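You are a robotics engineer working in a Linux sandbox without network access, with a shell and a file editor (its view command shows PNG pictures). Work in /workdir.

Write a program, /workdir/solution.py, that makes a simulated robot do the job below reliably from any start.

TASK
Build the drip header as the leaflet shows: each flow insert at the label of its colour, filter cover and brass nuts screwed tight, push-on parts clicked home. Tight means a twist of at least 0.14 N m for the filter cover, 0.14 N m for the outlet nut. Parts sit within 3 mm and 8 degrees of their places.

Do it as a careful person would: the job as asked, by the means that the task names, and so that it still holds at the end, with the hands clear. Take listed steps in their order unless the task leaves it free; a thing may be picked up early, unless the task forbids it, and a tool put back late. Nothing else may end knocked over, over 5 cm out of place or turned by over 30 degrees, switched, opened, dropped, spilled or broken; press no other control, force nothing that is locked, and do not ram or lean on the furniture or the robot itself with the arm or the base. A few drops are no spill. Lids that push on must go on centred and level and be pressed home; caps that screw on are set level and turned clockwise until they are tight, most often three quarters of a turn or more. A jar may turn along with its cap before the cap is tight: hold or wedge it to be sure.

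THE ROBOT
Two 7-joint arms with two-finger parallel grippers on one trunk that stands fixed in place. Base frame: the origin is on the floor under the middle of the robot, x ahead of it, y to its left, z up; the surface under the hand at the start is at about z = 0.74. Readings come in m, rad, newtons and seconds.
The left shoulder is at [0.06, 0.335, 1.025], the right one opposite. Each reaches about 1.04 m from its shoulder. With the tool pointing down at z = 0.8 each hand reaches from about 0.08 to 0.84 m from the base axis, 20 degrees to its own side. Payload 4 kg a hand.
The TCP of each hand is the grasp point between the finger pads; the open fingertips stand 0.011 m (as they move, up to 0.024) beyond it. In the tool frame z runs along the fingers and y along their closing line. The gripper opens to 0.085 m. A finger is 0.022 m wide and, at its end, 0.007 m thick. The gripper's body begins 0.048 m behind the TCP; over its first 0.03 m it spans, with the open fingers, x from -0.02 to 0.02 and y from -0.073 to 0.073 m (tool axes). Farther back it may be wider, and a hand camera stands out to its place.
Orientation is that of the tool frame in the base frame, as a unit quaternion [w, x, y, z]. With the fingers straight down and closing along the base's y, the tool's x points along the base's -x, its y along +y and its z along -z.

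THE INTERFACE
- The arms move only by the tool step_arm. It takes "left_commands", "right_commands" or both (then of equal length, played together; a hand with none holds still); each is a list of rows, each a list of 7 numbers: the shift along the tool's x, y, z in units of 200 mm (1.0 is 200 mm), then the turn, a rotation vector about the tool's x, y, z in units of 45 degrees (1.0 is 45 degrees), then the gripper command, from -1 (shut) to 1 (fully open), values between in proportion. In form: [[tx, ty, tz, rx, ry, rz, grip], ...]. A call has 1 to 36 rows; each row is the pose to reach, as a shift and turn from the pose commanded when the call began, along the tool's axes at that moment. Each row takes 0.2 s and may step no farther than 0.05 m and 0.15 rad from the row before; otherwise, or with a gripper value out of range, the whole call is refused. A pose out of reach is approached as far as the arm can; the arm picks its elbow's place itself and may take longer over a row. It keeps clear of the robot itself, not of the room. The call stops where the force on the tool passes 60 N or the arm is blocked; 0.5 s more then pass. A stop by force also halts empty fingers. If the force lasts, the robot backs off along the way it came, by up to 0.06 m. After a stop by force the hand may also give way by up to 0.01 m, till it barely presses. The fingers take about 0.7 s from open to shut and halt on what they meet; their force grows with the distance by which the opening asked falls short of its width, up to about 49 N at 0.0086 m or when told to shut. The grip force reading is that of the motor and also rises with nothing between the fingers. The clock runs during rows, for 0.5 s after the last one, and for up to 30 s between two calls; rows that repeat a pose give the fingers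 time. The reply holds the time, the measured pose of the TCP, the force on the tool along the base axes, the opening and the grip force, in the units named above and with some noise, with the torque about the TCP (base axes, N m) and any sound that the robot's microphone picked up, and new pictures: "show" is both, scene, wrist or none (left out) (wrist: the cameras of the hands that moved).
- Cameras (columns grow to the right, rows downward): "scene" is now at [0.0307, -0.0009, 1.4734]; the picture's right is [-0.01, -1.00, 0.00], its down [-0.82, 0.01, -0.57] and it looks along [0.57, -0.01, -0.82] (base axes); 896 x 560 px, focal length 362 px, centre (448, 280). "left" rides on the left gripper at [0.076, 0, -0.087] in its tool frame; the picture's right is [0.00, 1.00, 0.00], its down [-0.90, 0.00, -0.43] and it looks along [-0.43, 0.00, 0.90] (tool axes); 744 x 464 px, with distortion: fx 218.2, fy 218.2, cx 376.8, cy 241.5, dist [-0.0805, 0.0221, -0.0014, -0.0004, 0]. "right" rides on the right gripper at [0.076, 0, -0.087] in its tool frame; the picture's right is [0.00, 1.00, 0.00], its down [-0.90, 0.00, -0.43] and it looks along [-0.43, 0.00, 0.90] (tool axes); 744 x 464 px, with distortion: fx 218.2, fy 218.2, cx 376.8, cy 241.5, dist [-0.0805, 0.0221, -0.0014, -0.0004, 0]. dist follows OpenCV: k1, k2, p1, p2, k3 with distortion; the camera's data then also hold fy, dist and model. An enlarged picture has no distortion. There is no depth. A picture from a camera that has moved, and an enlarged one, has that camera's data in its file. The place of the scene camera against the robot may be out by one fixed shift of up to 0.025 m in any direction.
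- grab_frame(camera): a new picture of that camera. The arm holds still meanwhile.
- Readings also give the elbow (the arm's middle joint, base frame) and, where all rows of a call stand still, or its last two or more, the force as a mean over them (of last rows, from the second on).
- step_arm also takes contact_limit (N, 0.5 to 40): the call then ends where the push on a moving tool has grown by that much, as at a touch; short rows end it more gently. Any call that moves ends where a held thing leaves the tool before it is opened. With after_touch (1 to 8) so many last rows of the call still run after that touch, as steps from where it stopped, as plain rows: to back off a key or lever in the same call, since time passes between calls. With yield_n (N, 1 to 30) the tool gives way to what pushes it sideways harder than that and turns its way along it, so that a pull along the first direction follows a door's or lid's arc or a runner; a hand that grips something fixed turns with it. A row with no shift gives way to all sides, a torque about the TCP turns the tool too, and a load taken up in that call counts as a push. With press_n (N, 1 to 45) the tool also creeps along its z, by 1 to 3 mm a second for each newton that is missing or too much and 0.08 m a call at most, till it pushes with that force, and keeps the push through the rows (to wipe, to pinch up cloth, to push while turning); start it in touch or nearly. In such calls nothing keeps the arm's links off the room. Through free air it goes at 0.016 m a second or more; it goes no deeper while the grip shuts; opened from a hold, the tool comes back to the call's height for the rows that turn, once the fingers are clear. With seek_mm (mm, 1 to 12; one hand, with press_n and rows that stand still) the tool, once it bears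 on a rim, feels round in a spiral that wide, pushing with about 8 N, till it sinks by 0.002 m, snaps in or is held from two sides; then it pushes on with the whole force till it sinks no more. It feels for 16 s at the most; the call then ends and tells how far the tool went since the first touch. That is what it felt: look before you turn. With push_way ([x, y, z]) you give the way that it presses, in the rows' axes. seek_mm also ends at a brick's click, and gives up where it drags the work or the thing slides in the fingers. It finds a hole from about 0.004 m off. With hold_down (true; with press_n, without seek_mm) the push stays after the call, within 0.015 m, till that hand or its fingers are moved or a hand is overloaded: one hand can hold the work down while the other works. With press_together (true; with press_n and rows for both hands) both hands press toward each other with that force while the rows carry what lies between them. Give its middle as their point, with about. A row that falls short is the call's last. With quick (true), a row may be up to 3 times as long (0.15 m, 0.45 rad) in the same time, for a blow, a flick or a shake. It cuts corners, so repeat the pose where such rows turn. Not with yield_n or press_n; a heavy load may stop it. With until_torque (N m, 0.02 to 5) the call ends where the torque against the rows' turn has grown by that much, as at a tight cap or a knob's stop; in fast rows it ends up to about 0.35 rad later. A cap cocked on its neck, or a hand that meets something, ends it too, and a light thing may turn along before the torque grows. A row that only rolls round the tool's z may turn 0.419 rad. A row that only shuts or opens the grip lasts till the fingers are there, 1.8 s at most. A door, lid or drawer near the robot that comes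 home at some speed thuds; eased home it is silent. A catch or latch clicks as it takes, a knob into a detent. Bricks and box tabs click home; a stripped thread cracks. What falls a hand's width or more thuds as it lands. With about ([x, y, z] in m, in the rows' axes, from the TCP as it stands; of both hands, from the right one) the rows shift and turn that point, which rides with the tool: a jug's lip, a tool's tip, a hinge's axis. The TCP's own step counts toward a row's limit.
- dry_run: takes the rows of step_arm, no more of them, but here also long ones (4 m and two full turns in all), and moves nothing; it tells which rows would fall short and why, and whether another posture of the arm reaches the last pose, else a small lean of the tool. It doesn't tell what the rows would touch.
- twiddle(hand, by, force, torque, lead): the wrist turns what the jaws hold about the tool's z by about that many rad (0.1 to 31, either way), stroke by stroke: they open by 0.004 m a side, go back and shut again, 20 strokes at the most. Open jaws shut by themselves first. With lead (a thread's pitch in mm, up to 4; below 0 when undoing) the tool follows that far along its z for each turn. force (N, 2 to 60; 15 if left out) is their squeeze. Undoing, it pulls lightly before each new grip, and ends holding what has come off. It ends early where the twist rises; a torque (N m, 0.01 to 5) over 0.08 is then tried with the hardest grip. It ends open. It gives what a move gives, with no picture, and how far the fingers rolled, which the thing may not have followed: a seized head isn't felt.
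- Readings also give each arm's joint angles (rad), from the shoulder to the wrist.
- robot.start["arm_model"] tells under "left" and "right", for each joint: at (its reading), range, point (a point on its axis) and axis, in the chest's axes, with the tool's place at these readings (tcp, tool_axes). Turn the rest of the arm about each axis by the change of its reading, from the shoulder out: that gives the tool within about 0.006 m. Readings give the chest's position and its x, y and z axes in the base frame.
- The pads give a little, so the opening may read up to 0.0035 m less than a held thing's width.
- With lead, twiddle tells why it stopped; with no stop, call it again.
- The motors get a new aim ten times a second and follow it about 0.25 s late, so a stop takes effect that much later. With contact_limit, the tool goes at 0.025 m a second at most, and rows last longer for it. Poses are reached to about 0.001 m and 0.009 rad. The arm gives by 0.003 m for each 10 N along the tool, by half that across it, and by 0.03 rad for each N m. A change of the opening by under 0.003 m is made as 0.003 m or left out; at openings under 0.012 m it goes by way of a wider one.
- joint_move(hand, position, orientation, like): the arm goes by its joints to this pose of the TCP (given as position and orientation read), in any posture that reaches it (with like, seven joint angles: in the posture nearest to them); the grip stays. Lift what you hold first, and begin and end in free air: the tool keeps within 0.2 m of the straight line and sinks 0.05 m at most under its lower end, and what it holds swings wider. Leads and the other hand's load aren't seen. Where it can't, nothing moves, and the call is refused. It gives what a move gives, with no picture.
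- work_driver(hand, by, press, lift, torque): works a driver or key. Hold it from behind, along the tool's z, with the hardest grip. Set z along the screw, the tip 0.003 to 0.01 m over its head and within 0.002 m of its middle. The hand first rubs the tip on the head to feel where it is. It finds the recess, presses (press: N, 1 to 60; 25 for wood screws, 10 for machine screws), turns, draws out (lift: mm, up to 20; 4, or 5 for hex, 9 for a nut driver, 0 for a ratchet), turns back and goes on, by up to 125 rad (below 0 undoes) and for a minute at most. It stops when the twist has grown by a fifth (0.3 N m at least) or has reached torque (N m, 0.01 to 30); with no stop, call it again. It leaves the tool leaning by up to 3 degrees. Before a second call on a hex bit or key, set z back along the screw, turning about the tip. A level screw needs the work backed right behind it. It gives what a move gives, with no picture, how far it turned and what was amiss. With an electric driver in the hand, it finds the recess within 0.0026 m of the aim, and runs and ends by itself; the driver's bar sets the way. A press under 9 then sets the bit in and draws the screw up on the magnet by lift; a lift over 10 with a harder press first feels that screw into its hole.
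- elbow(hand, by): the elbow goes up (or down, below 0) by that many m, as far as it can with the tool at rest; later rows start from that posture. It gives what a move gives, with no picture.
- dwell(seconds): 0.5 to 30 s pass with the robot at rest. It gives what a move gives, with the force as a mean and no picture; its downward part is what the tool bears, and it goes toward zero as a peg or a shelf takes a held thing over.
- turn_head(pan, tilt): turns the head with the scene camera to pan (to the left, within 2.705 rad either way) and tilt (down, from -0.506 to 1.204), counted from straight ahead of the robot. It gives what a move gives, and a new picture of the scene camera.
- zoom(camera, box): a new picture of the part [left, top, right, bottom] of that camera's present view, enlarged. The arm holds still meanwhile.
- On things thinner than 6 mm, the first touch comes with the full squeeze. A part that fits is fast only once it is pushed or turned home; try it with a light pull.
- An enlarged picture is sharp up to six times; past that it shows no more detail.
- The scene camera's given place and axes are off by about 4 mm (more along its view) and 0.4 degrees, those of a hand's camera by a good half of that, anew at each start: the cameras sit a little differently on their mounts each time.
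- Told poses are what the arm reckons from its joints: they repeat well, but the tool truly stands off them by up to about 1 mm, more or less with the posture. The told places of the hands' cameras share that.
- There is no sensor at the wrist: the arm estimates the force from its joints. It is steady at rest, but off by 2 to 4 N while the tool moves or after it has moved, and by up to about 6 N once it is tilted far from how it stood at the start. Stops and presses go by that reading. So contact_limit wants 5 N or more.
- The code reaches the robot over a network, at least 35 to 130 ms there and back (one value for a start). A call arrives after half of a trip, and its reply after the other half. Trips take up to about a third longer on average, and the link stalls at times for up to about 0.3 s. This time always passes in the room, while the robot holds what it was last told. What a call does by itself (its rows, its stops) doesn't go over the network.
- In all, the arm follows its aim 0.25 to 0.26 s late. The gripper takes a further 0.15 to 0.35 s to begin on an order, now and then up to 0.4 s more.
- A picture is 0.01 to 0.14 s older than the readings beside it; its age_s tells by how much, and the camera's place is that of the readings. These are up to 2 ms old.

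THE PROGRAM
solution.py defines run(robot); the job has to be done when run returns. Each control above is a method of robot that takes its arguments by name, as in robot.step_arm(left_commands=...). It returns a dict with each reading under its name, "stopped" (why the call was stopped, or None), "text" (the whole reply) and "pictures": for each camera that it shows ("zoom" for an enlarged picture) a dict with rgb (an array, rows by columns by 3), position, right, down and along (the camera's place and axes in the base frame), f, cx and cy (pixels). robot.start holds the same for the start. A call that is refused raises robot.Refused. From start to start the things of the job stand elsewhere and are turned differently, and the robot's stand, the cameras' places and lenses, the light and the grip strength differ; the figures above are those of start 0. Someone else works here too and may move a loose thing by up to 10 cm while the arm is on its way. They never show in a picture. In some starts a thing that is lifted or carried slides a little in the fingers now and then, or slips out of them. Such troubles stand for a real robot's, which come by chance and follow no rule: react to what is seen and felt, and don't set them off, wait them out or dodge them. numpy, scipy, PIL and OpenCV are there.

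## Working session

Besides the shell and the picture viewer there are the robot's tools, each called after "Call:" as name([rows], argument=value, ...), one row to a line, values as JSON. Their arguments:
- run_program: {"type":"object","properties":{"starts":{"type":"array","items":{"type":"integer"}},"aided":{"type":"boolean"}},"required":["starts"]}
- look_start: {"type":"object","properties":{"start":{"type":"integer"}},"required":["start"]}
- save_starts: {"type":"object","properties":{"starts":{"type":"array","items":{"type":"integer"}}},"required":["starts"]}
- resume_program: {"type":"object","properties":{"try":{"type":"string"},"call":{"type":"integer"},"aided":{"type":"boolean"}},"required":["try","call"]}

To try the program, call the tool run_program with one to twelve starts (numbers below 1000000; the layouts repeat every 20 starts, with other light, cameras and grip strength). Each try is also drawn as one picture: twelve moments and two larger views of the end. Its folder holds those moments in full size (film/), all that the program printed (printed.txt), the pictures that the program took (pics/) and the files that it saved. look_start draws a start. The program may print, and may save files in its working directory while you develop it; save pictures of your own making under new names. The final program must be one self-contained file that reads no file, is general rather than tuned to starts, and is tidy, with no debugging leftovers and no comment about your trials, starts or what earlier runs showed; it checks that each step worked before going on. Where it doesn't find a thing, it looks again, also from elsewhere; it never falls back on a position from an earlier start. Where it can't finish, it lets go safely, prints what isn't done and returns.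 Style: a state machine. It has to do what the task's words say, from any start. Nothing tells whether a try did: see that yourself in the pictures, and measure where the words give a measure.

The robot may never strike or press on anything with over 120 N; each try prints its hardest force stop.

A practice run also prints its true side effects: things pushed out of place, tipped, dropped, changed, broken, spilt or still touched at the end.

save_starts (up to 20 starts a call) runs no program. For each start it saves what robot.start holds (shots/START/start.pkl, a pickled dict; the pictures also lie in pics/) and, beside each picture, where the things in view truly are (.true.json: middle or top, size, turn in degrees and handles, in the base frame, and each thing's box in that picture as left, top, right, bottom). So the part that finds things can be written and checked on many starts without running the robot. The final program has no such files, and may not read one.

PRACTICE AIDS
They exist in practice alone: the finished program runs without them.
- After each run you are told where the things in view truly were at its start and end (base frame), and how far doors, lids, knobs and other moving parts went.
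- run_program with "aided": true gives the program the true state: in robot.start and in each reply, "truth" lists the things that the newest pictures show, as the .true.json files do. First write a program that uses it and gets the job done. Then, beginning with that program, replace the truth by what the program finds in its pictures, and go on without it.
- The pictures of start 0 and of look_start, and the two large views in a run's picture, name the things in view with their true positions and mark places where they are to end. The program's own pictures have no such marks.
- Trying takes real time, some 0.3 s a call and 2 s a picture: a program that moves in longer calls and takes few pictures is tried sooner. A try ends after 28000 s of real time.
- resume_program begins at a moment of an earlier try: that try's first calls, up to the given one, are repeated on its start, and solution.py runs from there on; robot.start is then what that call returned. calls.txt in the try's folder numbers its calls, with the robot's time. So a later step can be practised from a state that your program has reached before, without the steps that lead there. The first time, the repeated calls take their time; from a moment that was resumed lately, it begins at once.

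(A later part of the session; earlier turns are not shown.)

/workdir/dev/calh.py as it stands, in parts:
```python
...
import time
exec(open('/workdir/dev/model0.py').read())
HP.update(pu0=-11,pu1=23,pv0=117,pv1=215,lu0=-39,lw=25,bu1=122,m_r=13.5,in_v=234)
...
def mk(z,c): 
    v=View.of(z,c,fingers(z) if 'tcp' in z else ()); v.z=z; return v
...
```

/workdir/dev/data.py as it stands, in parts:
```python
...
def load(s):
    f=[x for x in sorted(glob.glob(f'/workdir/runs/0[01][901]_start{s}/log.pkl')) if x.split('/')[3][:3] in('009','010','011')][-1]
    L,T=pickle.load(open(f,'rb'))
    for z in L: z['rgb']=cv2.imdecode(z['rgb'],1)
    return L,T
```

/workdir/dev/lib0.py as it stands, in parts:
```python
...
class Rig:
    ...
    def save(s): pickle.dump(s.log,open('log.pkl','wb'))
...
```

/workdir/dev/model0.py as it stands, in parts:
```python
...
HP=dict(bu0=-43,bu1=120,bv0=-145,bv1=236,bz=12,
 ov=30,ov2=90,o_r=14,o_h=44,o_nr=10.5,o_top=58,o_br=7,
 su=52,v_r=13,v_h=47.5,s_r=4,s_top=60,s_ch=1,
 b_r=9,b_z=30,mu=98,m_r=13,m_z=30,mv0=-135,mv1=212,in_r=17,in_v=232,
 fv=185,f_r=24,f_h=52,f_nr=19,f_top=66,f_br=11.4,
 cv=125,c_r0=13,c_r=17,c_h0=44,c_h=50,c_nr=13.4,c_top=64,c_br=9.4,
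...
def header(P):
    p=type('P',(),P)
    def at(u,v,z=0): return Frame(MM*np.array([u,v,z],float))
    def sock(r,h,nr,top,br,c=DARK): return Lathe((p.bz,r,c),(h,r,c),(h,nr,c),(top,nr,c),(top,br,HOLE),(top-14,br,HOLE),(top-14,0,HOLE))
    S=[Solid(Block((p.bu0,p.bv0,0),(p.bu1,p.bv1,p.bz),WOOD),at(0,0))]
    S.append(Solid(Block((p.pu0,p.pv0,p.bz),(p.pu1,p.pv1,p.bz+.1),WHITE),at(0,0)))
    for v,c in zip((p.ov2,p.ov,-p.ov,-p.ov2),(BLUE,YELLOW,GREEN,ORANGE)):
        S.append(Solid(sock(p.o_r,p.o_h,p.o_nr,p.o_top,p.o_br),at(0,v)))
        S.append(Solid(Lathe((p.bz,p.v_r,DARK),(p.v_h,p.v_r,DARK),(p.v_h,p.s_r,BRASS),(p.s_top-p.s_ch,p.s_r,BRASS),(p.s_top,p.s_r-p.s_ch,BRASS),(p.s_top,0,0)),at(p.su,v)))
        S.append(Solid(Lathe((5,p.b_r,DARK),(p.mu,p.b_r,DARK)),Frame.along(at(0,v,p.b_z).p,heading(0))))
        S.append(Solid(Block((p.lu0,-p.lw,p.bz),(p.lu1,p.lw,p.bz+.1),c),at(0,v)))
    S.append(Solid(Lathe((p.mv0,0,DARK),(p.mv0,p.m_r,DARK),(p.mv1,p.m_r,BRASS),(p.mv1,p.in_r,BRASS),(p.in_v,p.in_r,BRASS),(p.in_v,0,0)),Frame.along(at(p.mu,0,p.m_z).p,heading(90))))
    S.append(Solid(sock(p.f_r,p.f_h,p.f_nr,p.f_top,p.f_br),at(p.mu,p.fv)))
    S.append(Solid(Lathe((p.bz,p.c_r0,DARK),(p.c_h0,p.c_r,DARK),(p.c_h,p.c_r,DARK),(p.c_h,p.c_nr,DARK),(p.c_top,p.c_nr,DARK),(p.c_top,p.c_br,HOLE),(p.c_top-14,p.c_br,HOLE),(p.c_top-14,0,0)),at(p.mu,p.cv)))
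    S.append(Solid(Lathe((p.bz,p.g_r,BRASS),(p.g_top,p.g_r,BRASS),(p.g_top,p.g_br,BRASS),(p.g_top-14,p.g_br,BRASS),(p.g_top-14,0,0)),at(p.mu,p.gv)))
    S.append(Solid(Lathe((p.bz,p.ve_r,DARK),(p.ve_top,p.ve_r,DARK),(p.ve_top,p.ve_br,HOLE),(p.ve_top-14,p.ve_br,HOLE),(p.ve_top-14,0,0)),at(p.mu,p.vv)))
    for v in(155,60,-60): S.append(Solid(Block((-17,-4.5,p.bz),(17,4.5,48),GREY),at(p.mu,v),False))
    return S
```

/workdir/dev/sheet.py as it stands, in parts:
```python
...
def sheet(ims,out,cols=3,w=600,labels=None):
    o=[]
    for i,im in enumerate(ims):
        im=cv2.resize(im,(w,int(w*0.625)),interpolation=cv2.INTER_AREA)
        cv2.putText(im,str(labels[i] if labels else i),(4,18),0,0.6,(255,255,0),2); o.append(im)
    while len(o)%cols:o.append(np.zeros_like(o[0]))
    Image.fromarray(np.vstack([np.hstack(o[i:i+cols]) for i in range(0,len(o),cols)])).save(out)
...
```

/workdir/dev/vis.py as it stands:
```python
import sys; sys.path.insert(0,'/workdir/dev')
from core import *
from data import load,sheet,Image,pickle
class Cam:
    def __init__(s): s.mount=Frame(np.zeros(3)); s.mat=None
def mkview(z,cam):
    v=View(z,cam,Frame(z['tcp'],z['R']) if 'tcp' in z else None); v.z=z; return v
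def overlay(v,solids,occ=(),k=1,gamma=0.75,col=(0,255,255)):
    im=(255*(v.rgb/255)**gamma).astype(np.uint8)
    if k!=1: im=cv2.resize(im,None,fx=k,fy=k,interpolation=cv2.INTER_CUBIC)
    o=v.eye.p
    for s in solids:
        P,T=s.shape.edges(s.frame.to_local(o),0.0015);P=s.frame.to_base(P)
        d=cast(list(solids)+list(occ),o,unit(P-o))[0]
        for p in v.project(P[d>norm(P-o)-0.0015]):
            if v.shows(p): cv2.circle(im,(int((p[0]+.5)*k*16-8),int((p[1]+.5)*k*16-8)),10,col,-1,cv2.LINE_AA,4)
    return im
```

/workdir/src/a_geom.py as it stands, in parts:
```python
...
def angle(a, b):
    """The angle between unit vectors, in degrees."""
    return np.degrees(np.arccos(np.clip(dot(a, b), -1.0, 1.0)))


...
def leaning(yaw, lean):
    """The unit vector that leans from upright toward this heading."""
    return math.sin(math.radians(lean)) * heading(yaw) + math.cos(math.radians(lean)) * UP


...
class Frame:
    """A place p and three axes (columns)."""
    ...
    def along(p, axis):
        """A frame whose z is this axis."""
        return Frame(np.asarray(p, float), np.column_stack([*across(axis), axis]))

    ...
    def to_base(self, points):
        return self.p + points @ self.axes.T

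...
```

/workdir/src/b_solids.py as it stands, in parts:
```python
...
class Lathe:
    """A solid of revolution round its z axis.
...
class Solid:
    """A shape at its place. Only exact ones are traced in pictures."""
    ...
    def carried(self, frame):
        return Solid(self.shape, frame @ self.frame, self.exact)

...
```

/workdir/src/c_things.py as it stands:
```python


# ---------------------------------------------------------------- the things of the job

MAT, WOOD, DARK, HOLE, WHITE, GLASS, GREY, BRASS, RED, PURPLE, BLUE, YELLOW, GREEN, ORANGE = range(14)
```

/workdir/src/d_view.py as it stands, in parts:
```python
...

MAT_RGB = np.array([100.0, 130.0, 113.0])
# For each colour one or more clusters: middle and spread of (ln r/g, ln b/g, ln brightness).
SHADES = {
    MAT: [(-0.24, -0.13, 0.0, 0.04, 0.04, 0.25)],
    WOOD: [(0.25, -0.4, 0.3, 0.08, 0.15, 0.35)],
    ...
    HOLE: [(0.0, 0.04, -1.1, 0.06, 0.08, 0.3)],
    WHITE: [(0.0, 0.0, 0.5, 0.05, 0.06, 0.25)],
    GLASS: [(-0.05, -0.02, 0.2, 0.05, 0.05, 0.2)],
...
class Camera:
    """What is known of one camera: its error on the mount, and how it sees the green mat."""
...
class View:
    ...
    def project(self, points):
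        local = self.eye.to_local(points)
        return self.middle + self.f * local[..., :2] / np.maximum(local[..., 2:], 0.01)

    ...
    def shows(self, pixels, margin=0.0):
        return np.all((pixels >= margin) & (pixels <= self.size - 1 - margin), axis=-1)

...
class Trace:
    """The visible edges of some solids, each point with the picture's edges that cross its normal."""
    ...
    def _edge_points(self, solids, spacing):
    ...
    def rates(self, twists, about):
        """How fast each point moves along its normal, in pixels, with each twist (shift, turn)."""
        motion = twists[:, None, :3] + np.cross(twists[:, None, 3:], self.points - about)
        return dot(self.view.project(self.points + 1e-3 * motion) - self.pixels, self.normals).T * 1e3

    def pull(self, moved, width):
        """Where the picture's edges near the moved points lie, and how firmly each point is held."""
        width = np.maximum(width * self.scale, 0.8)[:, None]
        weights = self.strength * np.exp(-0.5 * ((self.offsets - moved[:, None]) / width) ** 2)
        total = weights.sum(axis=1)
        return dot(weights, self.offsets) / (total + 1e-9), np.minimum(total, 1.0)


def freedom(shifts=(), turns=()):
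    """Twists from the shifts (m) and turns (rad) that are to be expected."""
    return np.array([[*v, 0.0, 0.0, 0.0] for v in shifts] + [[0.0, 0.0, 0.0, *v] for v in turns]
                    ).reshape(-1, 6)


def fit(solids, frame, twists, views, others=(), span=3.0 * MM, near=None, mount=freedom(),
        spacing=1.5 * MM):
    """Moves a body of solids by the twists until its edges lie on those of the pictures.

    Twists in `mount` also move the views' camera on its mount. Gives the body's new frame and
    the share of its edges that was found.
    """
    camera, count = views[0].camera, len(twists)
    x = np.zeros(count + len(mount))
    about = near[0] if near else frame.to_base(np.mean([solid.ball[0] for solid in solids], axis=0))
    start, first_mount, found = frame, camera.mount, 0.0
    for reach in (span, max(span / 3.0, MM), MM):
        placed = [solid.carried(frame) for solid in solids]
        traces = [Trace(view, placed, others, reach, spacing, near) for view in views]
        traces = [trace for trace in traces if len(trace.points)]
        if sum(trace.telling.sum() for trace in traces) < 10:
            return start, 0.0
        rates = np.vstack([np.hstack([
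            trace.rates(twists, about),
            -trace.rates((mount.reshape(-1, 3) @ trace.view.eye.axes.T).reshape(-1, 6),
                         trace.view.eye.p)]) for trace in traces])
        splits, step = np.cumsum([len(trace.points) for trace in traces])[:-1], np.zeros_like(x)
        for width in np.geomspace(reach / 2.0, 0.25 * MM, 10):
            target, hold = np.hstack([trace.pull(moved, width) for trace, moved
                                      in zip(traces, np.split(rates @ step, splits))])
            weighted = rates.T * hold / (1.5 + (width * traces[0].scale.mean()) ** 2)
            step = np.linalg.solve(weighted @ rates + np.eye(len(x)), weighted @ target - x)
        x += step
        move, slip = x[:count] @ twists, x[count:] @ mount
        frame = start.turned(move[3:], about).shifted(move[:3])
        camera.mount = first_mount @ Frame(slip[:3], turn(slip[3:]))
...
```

```bash
cd /workdir/dev; cat > ba.py <<'EOF'
from calh import *
def model_ba(build,P,free,items,iters=4,spacing=2*MM,spans=(4,2,1,1),prior=3.0,verbose=True):
    """items: list of dict(view,frame,twists,others)"""
    P=dict(P); P0=dict(P)
    for it in range(iters):
        S=build(P); SS=[build({**P,k:P[k]+1e-3}) for k in free]
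        A=np.eye(len(free))/prior**2; b=-np.array([P[k]-P0[k] for k in free])/prior**2; qs=[];rs=[]
        for I in items:
            v=I['view']; I['frame'],q=fit(S,I['frame'],I['twists'],[v],I.get('others',()),span=I.get('span',1.5*MM),spacing=spacing); I['span']=1.5*MM; I['q']=q; qs.append(q)
            if q<I.get('qmin',0.3): continue
            pl=[s.carried(I['frame']) for s in S]; t=Trace(v,pl,I.get('others',()),spans[it]*MM,spacing)
            base=t._edge_points(pl,spacing)[0]; keep=v.shows(v.project(base),3.0); J=[]
            for S2 in SS:
                p2=t._edge_points([s.carried(I['frame']) for s in S2],spacing)[0]
                J.append(dot(v.project(p2[keep][t.source])-t.pixels,t.normals)*1e3 if len(p2)==len(base) else np.zeros(len(t.points)))
            J=np.array(J).T; K=t.rates(I['twists'],t.points.mean(0))
            tg,h=t.pull(np.zeros(len(J)),spans[it]*MM/2.5); h=h/1.5
            rs.append(np.sqrt((h*tg**2).sum()/h.sum()))
            KK=np.linalg.inv((K.T*h)@K+np.eye(K.shape[1])); JK=(J.T*h)@K
            A+=(J.T*h)@J-JK@KK@JK.T; b+=(J.T*h)@tg-JK@KK@((K.T*h)@tg)
        d=np.linalg.solve(A,b)
        for k,x in zip(free,d): P[k]+=x
        if verbose: print(it,'q',np.round(np.percentile(qs,[5,50]),2),'rms',round(np.mean(rs),2),'step',np.abs(d).max().round(2),flush=True)
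    sd=np.sqrt(np.diag(np.linalg.inv(A)))
    print(' '.join(f"{k}={P[k]:.2f}"+('?' if s>0.15 else '') for k,s in zip(free,sd)))
    return P
def cal(s,h):
    p,R,mp,mR,mat=pickle.load(open(f'/workdir/dev/cal_{s}_{h}.pkl','rb')); c=Camera(); c.mount=Frame(mp,mR); c.mat=mat; return c,Frame(p,R)
STARTS=[0,1,2,4,5,7,8,9,12,14,16,17,18,19]
if __name__=='__main__':
    items=[]
    for s in STARTS[:8]:
        L,T=load(s)
        for h in HANDS:
            c,H=cal(s,h)
            for z in [z for z in L if z['hand']==h and z['tag']=='board'][(s%2)::2]:
                items.append(dict(view=mk(z,c),frame=H,twists=freedom(np.eye(3)*.0003,np.eye(3)*.002)))
    L=pickle.load(open('/workdir/runs/005_start0/log.pkl','rb'))
    for z in L:
        if z['tag'].startswith('hdr'):
            c,H=cal(0,z['hand']); items.append(dict(view=mk(z,c),frame=H,twists=freedom(np.eye(3)*.0007,np.eye(3)*.003)))
    free=[k for k in HP if k not in('bz','ov2','s_ch')]
    P=model_ba(header,HP,free,items,iters=5,spans=(5,3,2,1,1),spacing=3*MM)
    pickle.dump(P,open('hp.pkl','wb'))
EOF
time python ba.py
```

```text
0 q [0.44 0.59] rms 1.41 step 3.66
1 q [0.68 0.78] rms 0.6 step 2.21
2 q [0.72 0.81] rms 0.43 step 0.66
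3 q [0.74 0.82] rms 0.33 step 0.31
4 q [0.77 0.84] rms 0.32 step 0.25
bu0=-43.66 bu1=119.94? bv0=-149.28 bv1=239.25 ov=30.00 o_r=14.42 o_h=43.83 o_nr=10.49 o_top=57.08 o_br=7.01 su=52.04 v_r=12.98 v_h=47.82 s_r=3.94 s_top=59.84 b_r=9.68 b_z=28.25 mu=98.02 m_r=13.59 m_z=30.07 mv0=-140.10 mv1=215.10 in_r=16.69 in_v=236.33 fv=184.97 f_r=24.85 f_h=51.89 f_nr=19.06 f_top=64.87 f_br=11.39 cv=124.98 c_r0=16.19 c_r=17.91 c_h0=43.30? c_h=49.83 c_nr=13.47 c_top=63.06 c_br=9.39 gv=-0.01 g_r=10.92 g_top=63.23 g_br=5.45 vv=-119.98 ve_r=11.90 ve_top=63.24 ve_br=6.89 lu0=-40.92 lu1=-21.03 lw=24.94 pu0=-12.05 pu1=24.11 pv0=120.00 pv1=220.20
real	2m38.641s
user	3m3.500s
sys	0m0.449s
```

```bash
cd /workdir/dev; cat > t1.py <<'EOF'
from ba import *
HP.update(bu1=125)
L=pickle.load(open('/workdir/runs/005_start0/log.pkl','rb'))
ims=[];S=header(HP)
for i in (1,9,25,33):
    z=L[i];c,H=cal(0,z['hand']);v=mk(z,c)
    H,q=fit(S,H,freedom(np.eye(3)*.0007,np.eye(3)*.003),[v]);print(q,H.p)
    ims.append(overlay(v,[s.carried(H) for s in S],v.hand,k=1.25))
sheet(ims,'/workdir/dev/s.png',2,930)
EOF
python t1.py
```

```text
0.8596196868008948 [ 0.6244 -0.0655  0.7405]
0.8576807228915663 [ 0.6242 -0.0651  0.7406]
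0.908992999461497 [ 0.6253 -0.0641  0.7399]
0.8198482932996207 [ 0.6248 -0.064   0.7398]
```

View /workdir/dev/s.png

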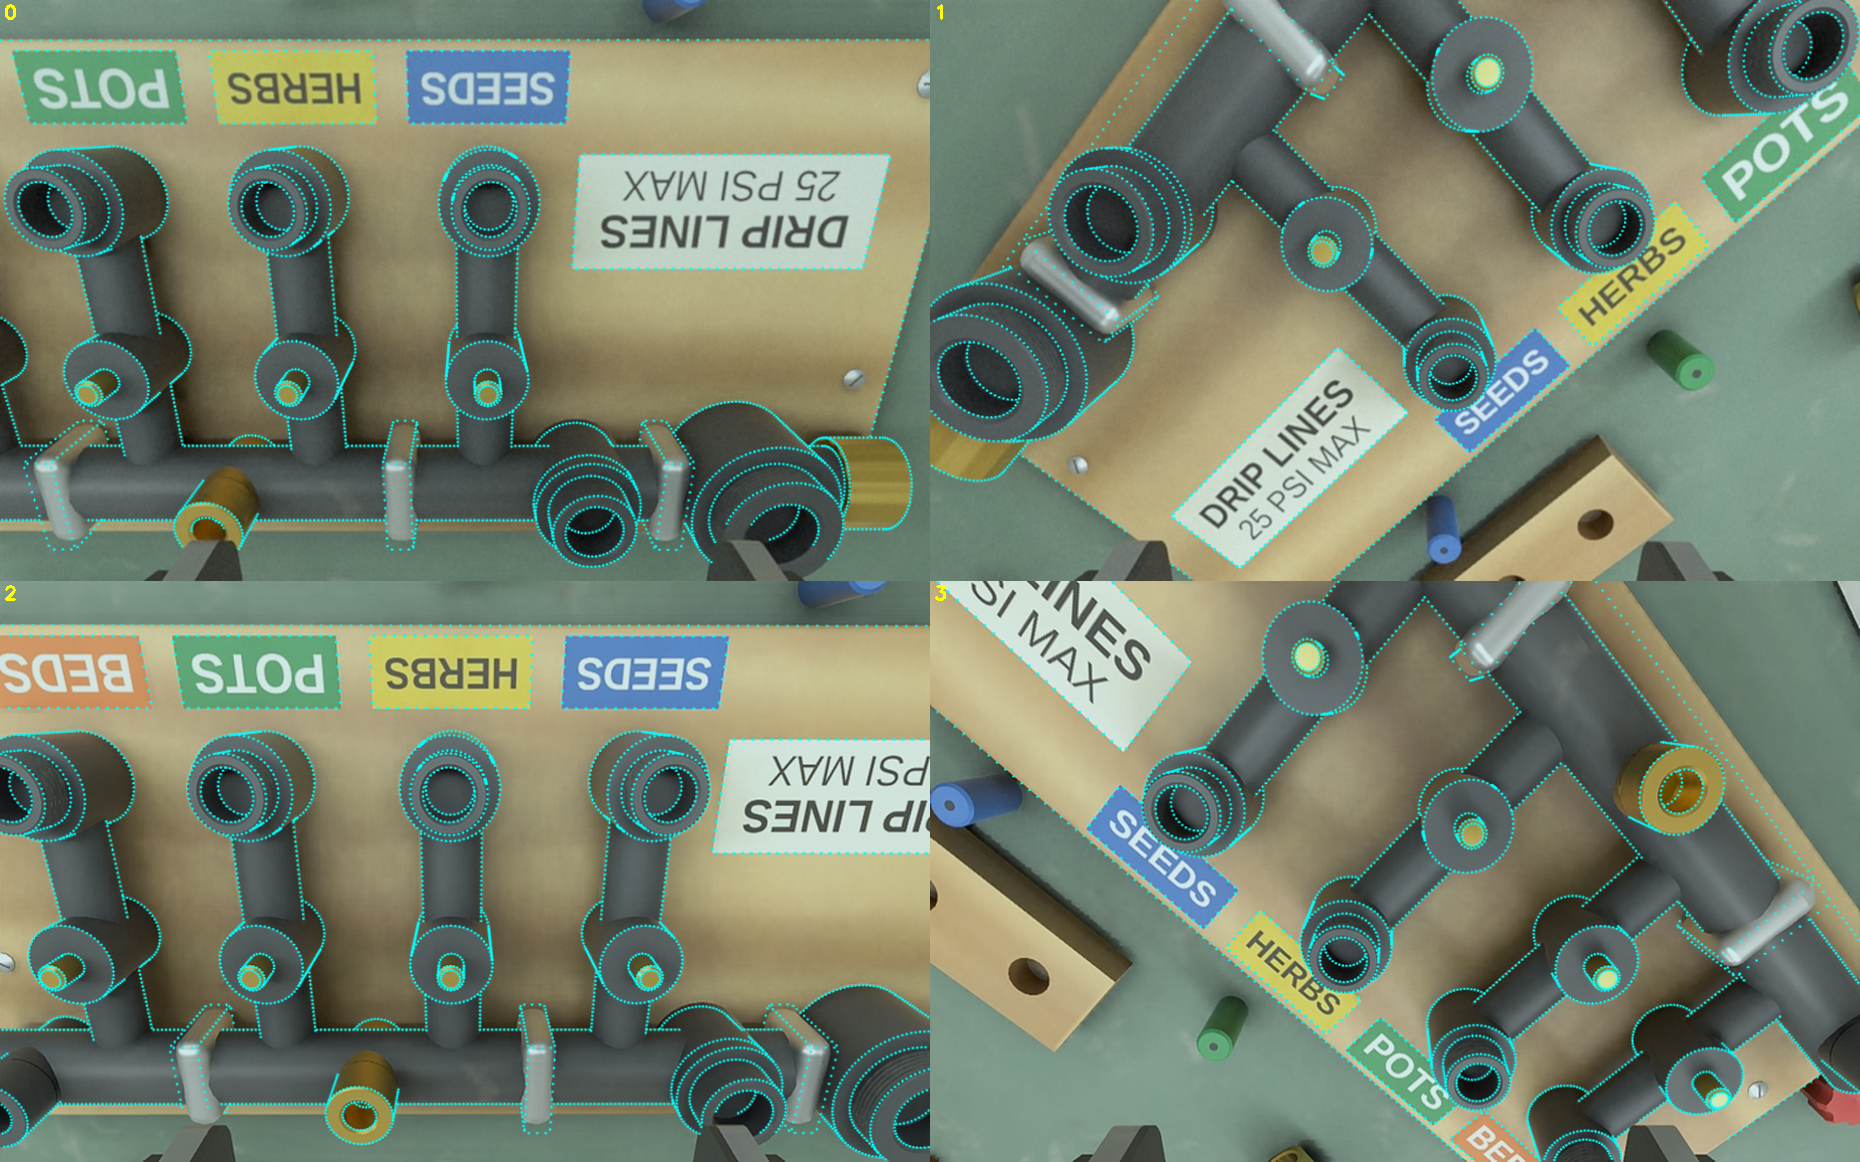

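```bash
cd /workdir/dev; cat > t1.py <<'EOF'
from ba import *
L=pickle.load(open('/workdir/runs/005_start0/log.pkl','rb'))
ims=[L[i]['rgb'][40:422,66:678] for i in (10,11,13,14,15,16,17,19,20,21,35)]
m=cv2.imread('mos2.png')[...,::-1]; ims.append(np.ascontiguousarray(m[390:490,300:460]))
sheet(ims,'/workdir/dev/s.png',4,460)
EOF
python t1.py
```

```text
(no output)
```

View /workdir/dev/s.png

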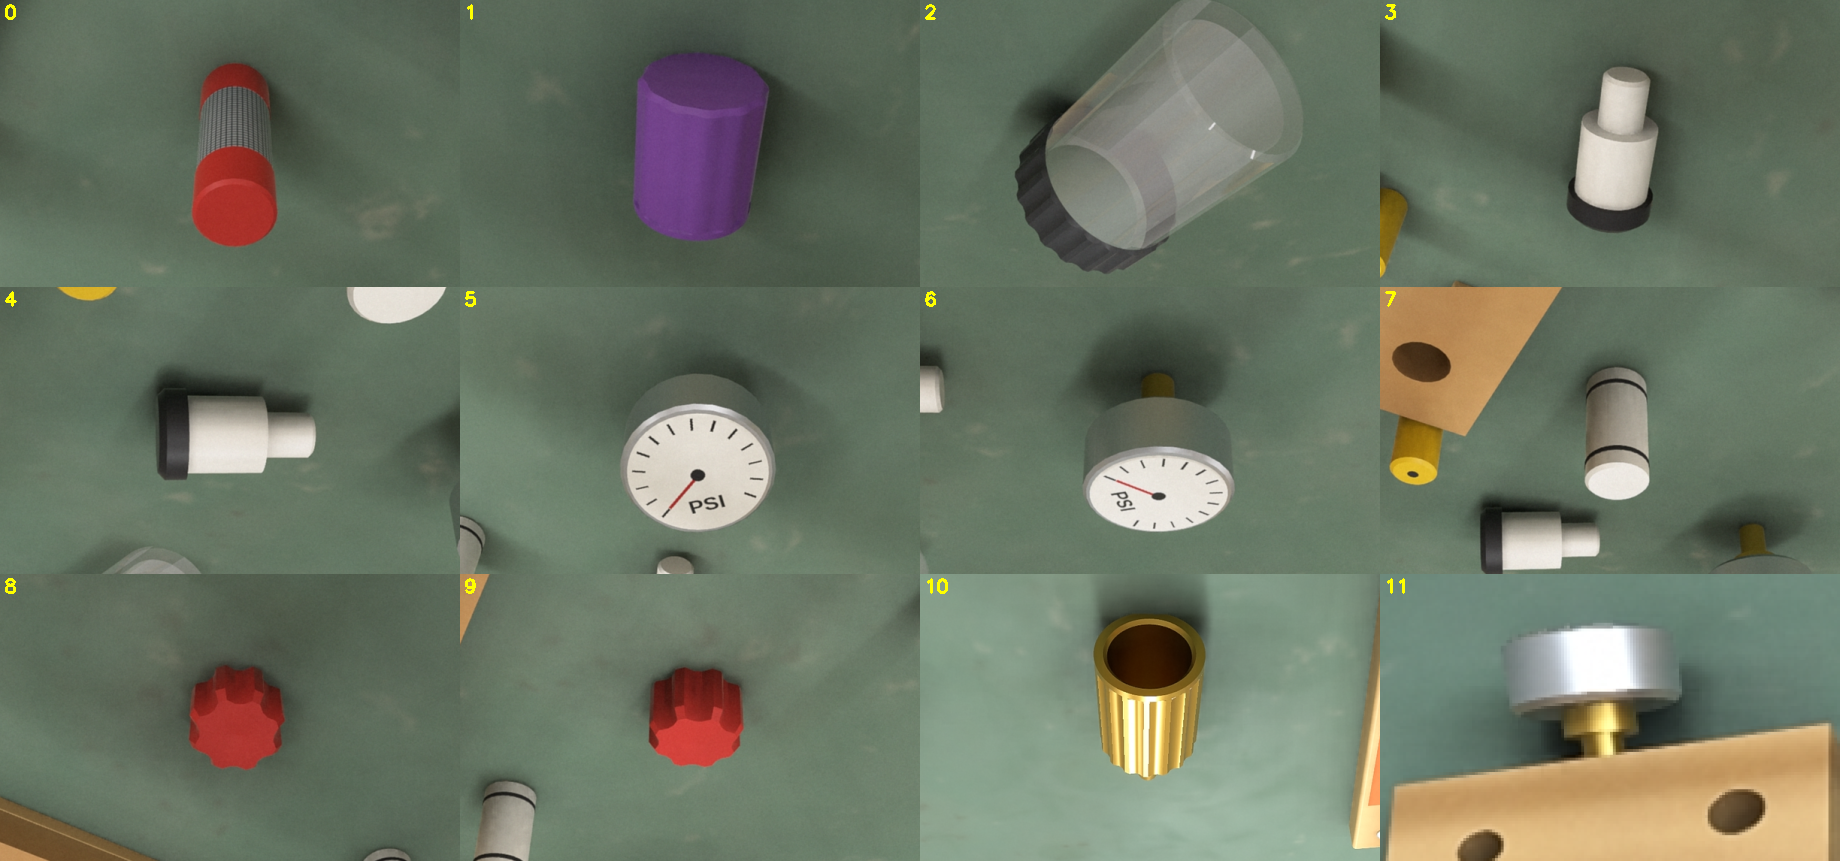

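```bash
cd /workdir/dev; python - <<'EOF'
import re
s=open('/workdir/src/d_view.py').read()
s=s.replace("spacing=1.5 * MM):","spacing=1.5 * MM, rough=0.25 * MM):").replace("for reach in (span, max(span / 3.0, MM), MM):","for reach in np.maximum([span, span / 3.0, MM], 2.5 * rough):").replace("np.geomspace(reach / 2.0, 0.25 * MM, 10)","np.geomspace(reach / 2.0, rough, 10)")
s=s.replace("MAT_RGB = np.array([100.0, 130.0, 113.0])","MAT_RGB = np.array([107.0, 130.0, 115.0])")
open('/workdir/src/d_view.py','w').write(s)
s=open('model0.py').read()
s=s.replace("Lathe((p.bz,p.c_r0,DARK),(p.c_h0,p.c_r,DARK),(p.c_h,p.c_r,DARK)","Lathe((p.bz,p.c_r,DARK),(p.c_h,p.c_r,DARK)")
s+='''
def lat(f): 
    def build(P):
        return [Solid(Lathe(*f(type('P',(),P))),Frame(np.zeros(3)))]
    return build
def ins(c): return (dict(r=6.5,c=.7,d=1.7),lat(lambda p:[(0,0,c),(0,p.r-p.c,c),(p.c,p.r,c),(32-p.c,p.r,c),(32,p.r-p.c,c),(32,p.d,DARK),(32,0,0)]))
PM={'filter screen':(dict(r=11,rm=10.9,a=14,b=50,c=.8),lat(lambda p:[(0,0,RED),(0,p.r-p.c,RED),(p.c,p.r,RED),(p.a,p.r,GREY),(p.b,p.r,RED),(66-p.c,p.r,RED),(66,p.r-p.c,RED),(66,0,0)])),
'pressure cartridge':(dict(r=9,c=.7,a=5,a2=6.4,b=29,b2=30.4),lat(lambda p:[(0,0,WHITE),(0,p.r-p.c,WHITE),(p.c,p.r,WHITE),(p.a,p.r,DARK),(p.a2,p.r,WHITE),(p.b,p.r,DARK),(p.b2,p.r,WHITE),(36-p.c,p.r,WHITE),(36,p.r-p.c,WHITE),(36,0,0)])),
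'cartridge cap':(dict(r=17.3,c=1.2,b=14,h=42),lat(lambda p:[(38,0,DEEP),(38,p.b,DEEP),(0,p.b,PURPLE),(0,p.r,PURPLE),(p.h-p.c,p.r,PURPLE),(p.h,p.r-p.c,PURPLE),(p.h,0,0)])),
'filter cover':(dict(r=23.7,rg=23.3,a=15,b=19.8,h=73,c=1),lat(lambda p:[(69,0,GLASS),(69,p.b,GLASS),(0,p.b,GLASS),(0,p.r,DARK),(p.a,p.r,DARK),(p.a+.5,p.rg,GLASS),(p.h-p.c,p.rg,GLASS),(p.h,p.rg-p.c,GLASS),(p.h,0,0)])),
'pressure gauge':(dict(rs=5,a=14,rc=9,b=23,r=21,c=1.3,h=41,d=19.3),lat(lambda p:[(0,0,BRASS),(0,p.rs,BRASS),(p.a,p.rs,BRASS),(p.a,p.rc,BRASS),(p.b,p.rc,STEEL),(p.b,p.r,STEEL),(p.h-p.c,p.r,GREY),(p.h,p.d,WHITE),(p.h,0,0)])),
'air vent':(dict(rs=6.5,a=14,rb=11,b=37,r=13,c=1.5,h=45,c0=.8),lat(lambda p:[(0,0,WHITE),(0,p.rs-p.c0,WHITE),(p.c0,p.rs,WHITE),(p.a,p.rs,WHITE),(p.a,p.rb,WHITE),(p.b,p.rb,DARK),(p.b,p.r,DARK),(p.h-p.c,p.r,DARK),(p.h,p.r-p.c,DARK),(p.h,0,0)])),
'valve handwheel':(dict(r=13.2,c=.8,h=17),lat(lambda p:[(12,0,DEEP),(12,4.4,DEEP),(0,4.4,RED),(0,p.r,RED),(p.h-p.c,p.r,RED),(p.h,p.r-p.c,RED),(p.h,0,0)])),
'outlet nut':(dict(r=14,a=38,c=.8,rb=4,rt=3,b=11,h=56),lat(lambda p:[(35,0,DEEP),(35,p.b,DEEP),(0,p.b,BRASS),(0,p.r,BRASS),(p.a-p.c,p.r,BRASS),(p.a,p.r-p.c,BRASS),(p.a,p.rb,BRASS),(50,p.rb,BRASS),(p.h,p.rt,BRASS),(p.h,0,0)])),
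'blue flow insert':ins(BLUE),'yellow flow insert':ins(YELLOW),'green flow insert':ins(GREEN),'orange flow insert':ins(ORANGE)}
ROUGH={'valve handwheel':.8,'outlet nut':.4,'cartridge cap':.4,'filter cover':.5}
def truth_frame(t):
    a=leaning(t['yaw']-90,t['tilt']); return Frame.along(np.array(t['centre'])-a*t['size'][2]/2,a)
'''
open('model0.py','w').write(s)
s=open('/workdir/src/c_things.py').read()
s=s.replace("MAT, WOOD, DARK, HOLE, WHITE, GLASS, GREY, BRASS, RED, PURPLE, BLUE, YELLOW, GREEN, ORANGE = range(14)","(MAT, WOOD, DARK, HOLE, DEEP, WHITE, GLASS, GREY, STEEL, BRASS, RED, PURPLE,\n BLUE, YELLOW, GREEN, ORANGE) = range(16)")
open('/workdir/src/c_things.py','w').write(s)
s=open('/workdir/src/d_view.py').read()
s=s.replace("    WHITE: [(0.0","    DEEP: [(0.5, 0.7, -0.8, 0.2, 0.25, 0.3), (0.6, -0.9, -0.8, 0.3, 0.3, 0.4)],\n    STEEL: [(-0.1, -0.05, -0.1, 0.08, 0.06, 0.35)],\n    WHITE: [(0.0").replace("MAT: [(-0.24, -0.13","MAT: [(-0.18, -0.115")
open('/workdir/src/d_view.py','w').write(s)
import pickle
P=pickle.load(open('hp.pkl','rb'));P.update(bu1=132,c_r=18);pickle.dump(P,open('hp.pkl','wb'))
EOF
(python calh.py 0 1 2 4 5 7 8 > a.txt 2>&1 &  python calh.py 9 12 14 16 17 18 19 > b.txt 2>&1; wait); cut -c1-75 a.txt b.txt
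cat > ba2.py <<'EOF'
from ba import *
items={k:[] for k in PM}
for s in STARTS:
    L,T=load(s);C={h:cal(s,h) for h in HANDS}
    for z in L:
        if z['tag'] in PM:
            t=[t for t in T if np.allclose(t['centre'],z['P'])][0];c,H=C[z['hand']];F=truth_frame(t);v=mk(z,c)
            tw=freedom([(.002,0,0),(0,.002,0),(0,0,.0005)],[(0,0,.03)] if t['tilt']>5 else [])
            if t['tilt']>5: tw=np.vstack([tw,freedom([],[F.axes[:,0]*.01])])
            items[z['tag']].append(dict(view=v,frame=F,twists=tw,span=3*MM,t=t,s=s,F0=F,others=[q.carried(H) for q in header(HP)][:1]))
out={}
import functools
fit0=fit
for k,(P,b) in PM.items():
    import ba; ba.fit=functools.partial(fit0,rough=ROUGH.get(k,.25)*MM)
    print(k,len(items[k]))
    out[k]=model_ba(b,P,list(P),items[k][:20],iters=3,spans=(2.5,2,2) if k in ROUGH else (2,1.2,1),spacing=1.2*MM,prior=1,verbose=False)
    E=[]
    for I in items[k]:
        I['frame'],I['q']=ba.fit(b(out[k]),I['F0'],I['twists'],[I['view']],I['others']); m=np.array([0,0,I['t']['size'][2]/2])
        E.append([*((I['frame'].to_base(m)-I['F0'].to_base(m))/MM),angle(I['frame'].z,I['F0'].z),I['q']])
    E=np.array(E);print('   mean',E.mean(0).round(2),'sd',E.std(0).round(2),'max',np.abs(E).max(0).round(1),'qmin',E[:,4].min().round(2))
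pickle.dump(out,open('pp.pkl','wb'))
pickle.dump({(I['s'],k,tuple(I['t']['centre'])):(I['frame'].p,I['frame'].axes,I['q']) for k in items for I in items[k]},open('pf.pkl','wb'))
EOF
time python ba2.py
```

```text
0 left 6 [-0.7102 -0.4929  0.9407] 0.625 -0.065 -0.11 0.83 [-1.1111  1.5192
0 right 6 [-0.0156  0.9825  0.2651] 0.625 -0.065 0.1 0.87 [ 0.3473  0.5927 
1 left 6 [-0.7995 -0.6133  1.5124] 0.625 -0.015 0.12 0.83 [-0.9029  0.554  
1 right 6 [-0.5163  0.0994  0.3629] 0.625 -0.015 0.11 0.85 [ 0.2582 -1.8247
2 left 6 [-1.7533 -0.6936  0.887 ] 0.625 -0.015 -0.12 0.84 [-1.0057 -0.465 
2 right 6 [-1.1128 -1.053   0.2258] 0.625 -0.015 -0.08 0.88 [1.362  0.685  
4 left 6 [-2.1285 -0.0245  0.9539] 0.675 -0.115 -0.24 0.81 [ 1.3504 -1.1045
4 right 6 [-1.657  -1.9347 -0.051 ] 0.675 -0.115 0.05 0.84 [ 0.0884  0.1216
5 left 6 [-1.1741 -0.1355  1.7621] 0.625 0.035 -0.15 0.82 [-0.7703  0.5244 
5 right 6 [-1.2942 -1.6504 -0.5616] 0.625 0.035 -0.39 0.87 [ 1.4103 -1.0942
7 left 6 [0.1801 1.466  2.1681] 0.625 -0.065 0.15 0.8 [0.4737 1.4283 2.1708
7 right 6 [-2.1993  0.2229  0.2365] 0.625 -0.065 -0.04 0.86 [ 2.2838  0.527
8 left 6 [-1.083  -0.2524  0.748 ] 0.675 -0.015 0.21 0.78 [0.4137 0.7534 3.
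8 right 6 [-0.5319 -0.6577 -0.0022] 0.675 -0.015 0.1 0.87 [ 0.1478 -0.0635 
9 left 6 [-0.8146 -0.2687  0.9298] 0.625 -0.065 0.0 0.84 [ 0.3369 -1.1313 -
9 right 6 [-0.1842  0.4105  0.2794] 0.625 -0.065 0.14 0.82 [ 0.9846  1.3108
12 left 6 [-2.2869 -0.4771  1.3877] 0.725 -0.115 -0.33 0.84 [-0.2026 -0.519
12 right 6 [-1.1569 -1.5125  0.5657] 0.725 -0.115 -0.15 0.88 [1.1559 1.2381
14 left 6 [-1.4628 -0.0453  0.7401] 0.625 -0.065 0.07 0.82 [-0.5232 -1.4621
14 right 6 [-2.7429  0.1697  0.2521] 0.625 -0.065 0.02 0.85 [-0.7491 -0.438
16 left 6 [-0.8286 -1.0276  0.5323] 0.675 -0.065 0.01 0.85 [-4.0437 -0.9271
16 right 6 [-0.0721 -0.7203  1.0213] 0.675 -0.065 0.13 0.85 [-1.2915 -0.012
17 left 6 [-0.6914 -0.5125  0.8091] 0.675 -0.015 0.04 0.83 [ 2.8349 -1.8088
17 right 6 [ 0.2518 -0.2567  0.4248] 0.675 -0.015 0.04 0.88 [-2.1669  1.376
18 left 6 [-0.7161 -0.0312  0.7892] 0.625 -0.015 0.05 0.82 [0.4325 0.2594 4
18 right 6 [-0.6022  0.2246 -0.3688] 0.625 -0.015 0.16 0.85 [2.0484 0.77   
19 left 6 [-0.6007 -0.0017  0.9878] 0.625 -0.015 0.04 0.82 [-0.4932 -1.3602
19 right 6 [-1.0006  0.1736  0.1904] 0.625 -0.015 -0.17 0.82 [-0.0728 -0.98
filter screen 14
r=10.97 rm=10.90? a=16.59? b=49.94 c=0.70
   mean [-0.03  0.01 -0.1   0.    0.97] sd [0.52 0.89 0.17 0.   0.06] max [0.9 2.1 0.4 0.  1. ] qmin 0.77
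pressure cartridge 14
r=8.96 c=0.29 a=5.11? a2=5.75? b=29.09? b2=30.76?
   mean [-0.12 -0.21  0.09  0.    0.82] sd [0.84 0.69 0.07 0.   0.08] max [1.5 2.  0.3 0.  0.9] qmin 0.67
cartridge cap 14
r=17.88 c=1.20? b=15.44 h=42.00?
   mean [-0.1  -0.18  0.2   0.33  0.87] sd [0.64 0.71 0.29 0.21 0.11] max [1.6 1.6 0.5 0.8 1. ] qmin 0.67
filter cover 14
r=24.45 rg=23.30? a=15.46 b=21.72? h=72.19 c=0.31
   mean [ 0.01 -0.19  1.2   0.78  0.56] sd [0.92 0.82 0.58 0.62 0.12] max [2.  1.7 2.3 2.2 0.8] qmin 0.38
pressure gauge 14
rs=5.00? a=14.00? rc=9.00? b=23.06? r=20.88 c=2.05 h=41.09? d=19.83
   mean [ 0.09 -0.03  0.61  0.01  0.69] sd [0.43 0.87 0.48 0.03 0.19] max [0.9 2.1 1.4 0.1 0.8] qmin 0.05
air vent 14
rs=6.50? a=14.00? rb=11.00? b=37.00? r=13.00? c=1.50? h=45.00? c0=0.80?
   mean [-0.49 -0.56 -0.02  0.84  0.14] sd [1.12 1.1  0.04 0.53 0.04] max [3.6 2.7 0.1 2.  0.2] qmin 0.08
valve handwheel 55
r=13.86 c=0.93 h=9.93?
   mean [-0.35 -0.16  0.01  0.    0.53] sd [1.02 1.19 0.04 0.   0.08] max [2.5 2.7 0.1 0.  0.7] qmin 0.4
outlet nut 28
r=14.25 a=38.00? c=0.80? rb=3.82 rt=2.90 b=12.65 h=56.00?
   mean [ 0.04  0.04 -0.03  0.35  0.87] sd [0.85 0.95 0.23 0.26 0.07] max [1.6 1.5 0.5 1.  1. ] qmin 0.71
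blue flow insert 14
r=6.45 c=0.46 d=1.50
   mean [-0.1  -0.21  0.01  0.02  0.82] sd [0.55 0.73 0.02 0.08 0.1 ] max [1.4 2.1 0.  0.3 1. ] qmin 0.7
yellow flow insert 14
r=6.48 c=0.35 d=1.48
   mean [ 0.02 -0.05  0.03  0.    0.96] sd [0.41 0.66 0.08 0.   0.09] max [0.7 1.5 0.1 0.  1. ] qmin 0.65
green flow insert 14
r=6.42 c=0.47 d=1.52
   mean [ 0.03 -0.09  0.02  0.    0.92] sd [0.89 0.71 0.03 0.   0.09] max [1.7 1.4 0.1 0.  1. ] qmin 0.73
orange flow insert 14
r=6.52 c=0.62 d=1.49
   mean [-0.05  0.07 -0.03  0.02  0.92] sd [0.37 0.76 0.06 0.07 0.14] max [0.7 1.3 0.2 0.3 1. ] qmin 0.57
real	0m17.818s
user	0m15.607s
sys	0m1.101s
```

```bash
cd /workdir/dev; cat > t1.py <<'EOF'
from ba import *
PP=pickle.load(open('pp.pkl','rb'));PF=pickle.load(open('pf.pkl','rb'))
PP['valve handwheel']=PM['valve handwheel'][0]
names=['filter screen','pressure cartridge','cartridge cap','filter cover','pressure gauge','air vent','valve handwheel','outlet nut']
out={n:[] for n in names}
for s in (0,2,12,18):
    L,T=load(s)
    for n in names:
        z=[z for z in L if z['tag']==n][0];c,H=cal(s,z['hand']);v=mk(z,c)
        p,R,q=PF[(s,n,tuple(z['P']))];S=[x.carried(Frame(p,R)) for x in PM[n][1](PP[n])]
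        im=overlay(v,S,k=2);u=v.project(z['P'])*2
        h=2*{'filter cover':150,'filter screen':110,'outlet nut':110,'pressure gauge':100,'cartridge cap':100,'air vent':95}.get(n,65)
        out[n].append(cv2.resize(cv2.getRectSubPix(im,(2*h,2*h),tuple(u)),(240,240),interpolation=cv2.INTER_AREA))
Image.fromarray(np.hstack([np.vstack(out[n]) for n in names])).save('s.png')
EOF
python t1.py
```

```text
(no output)
```

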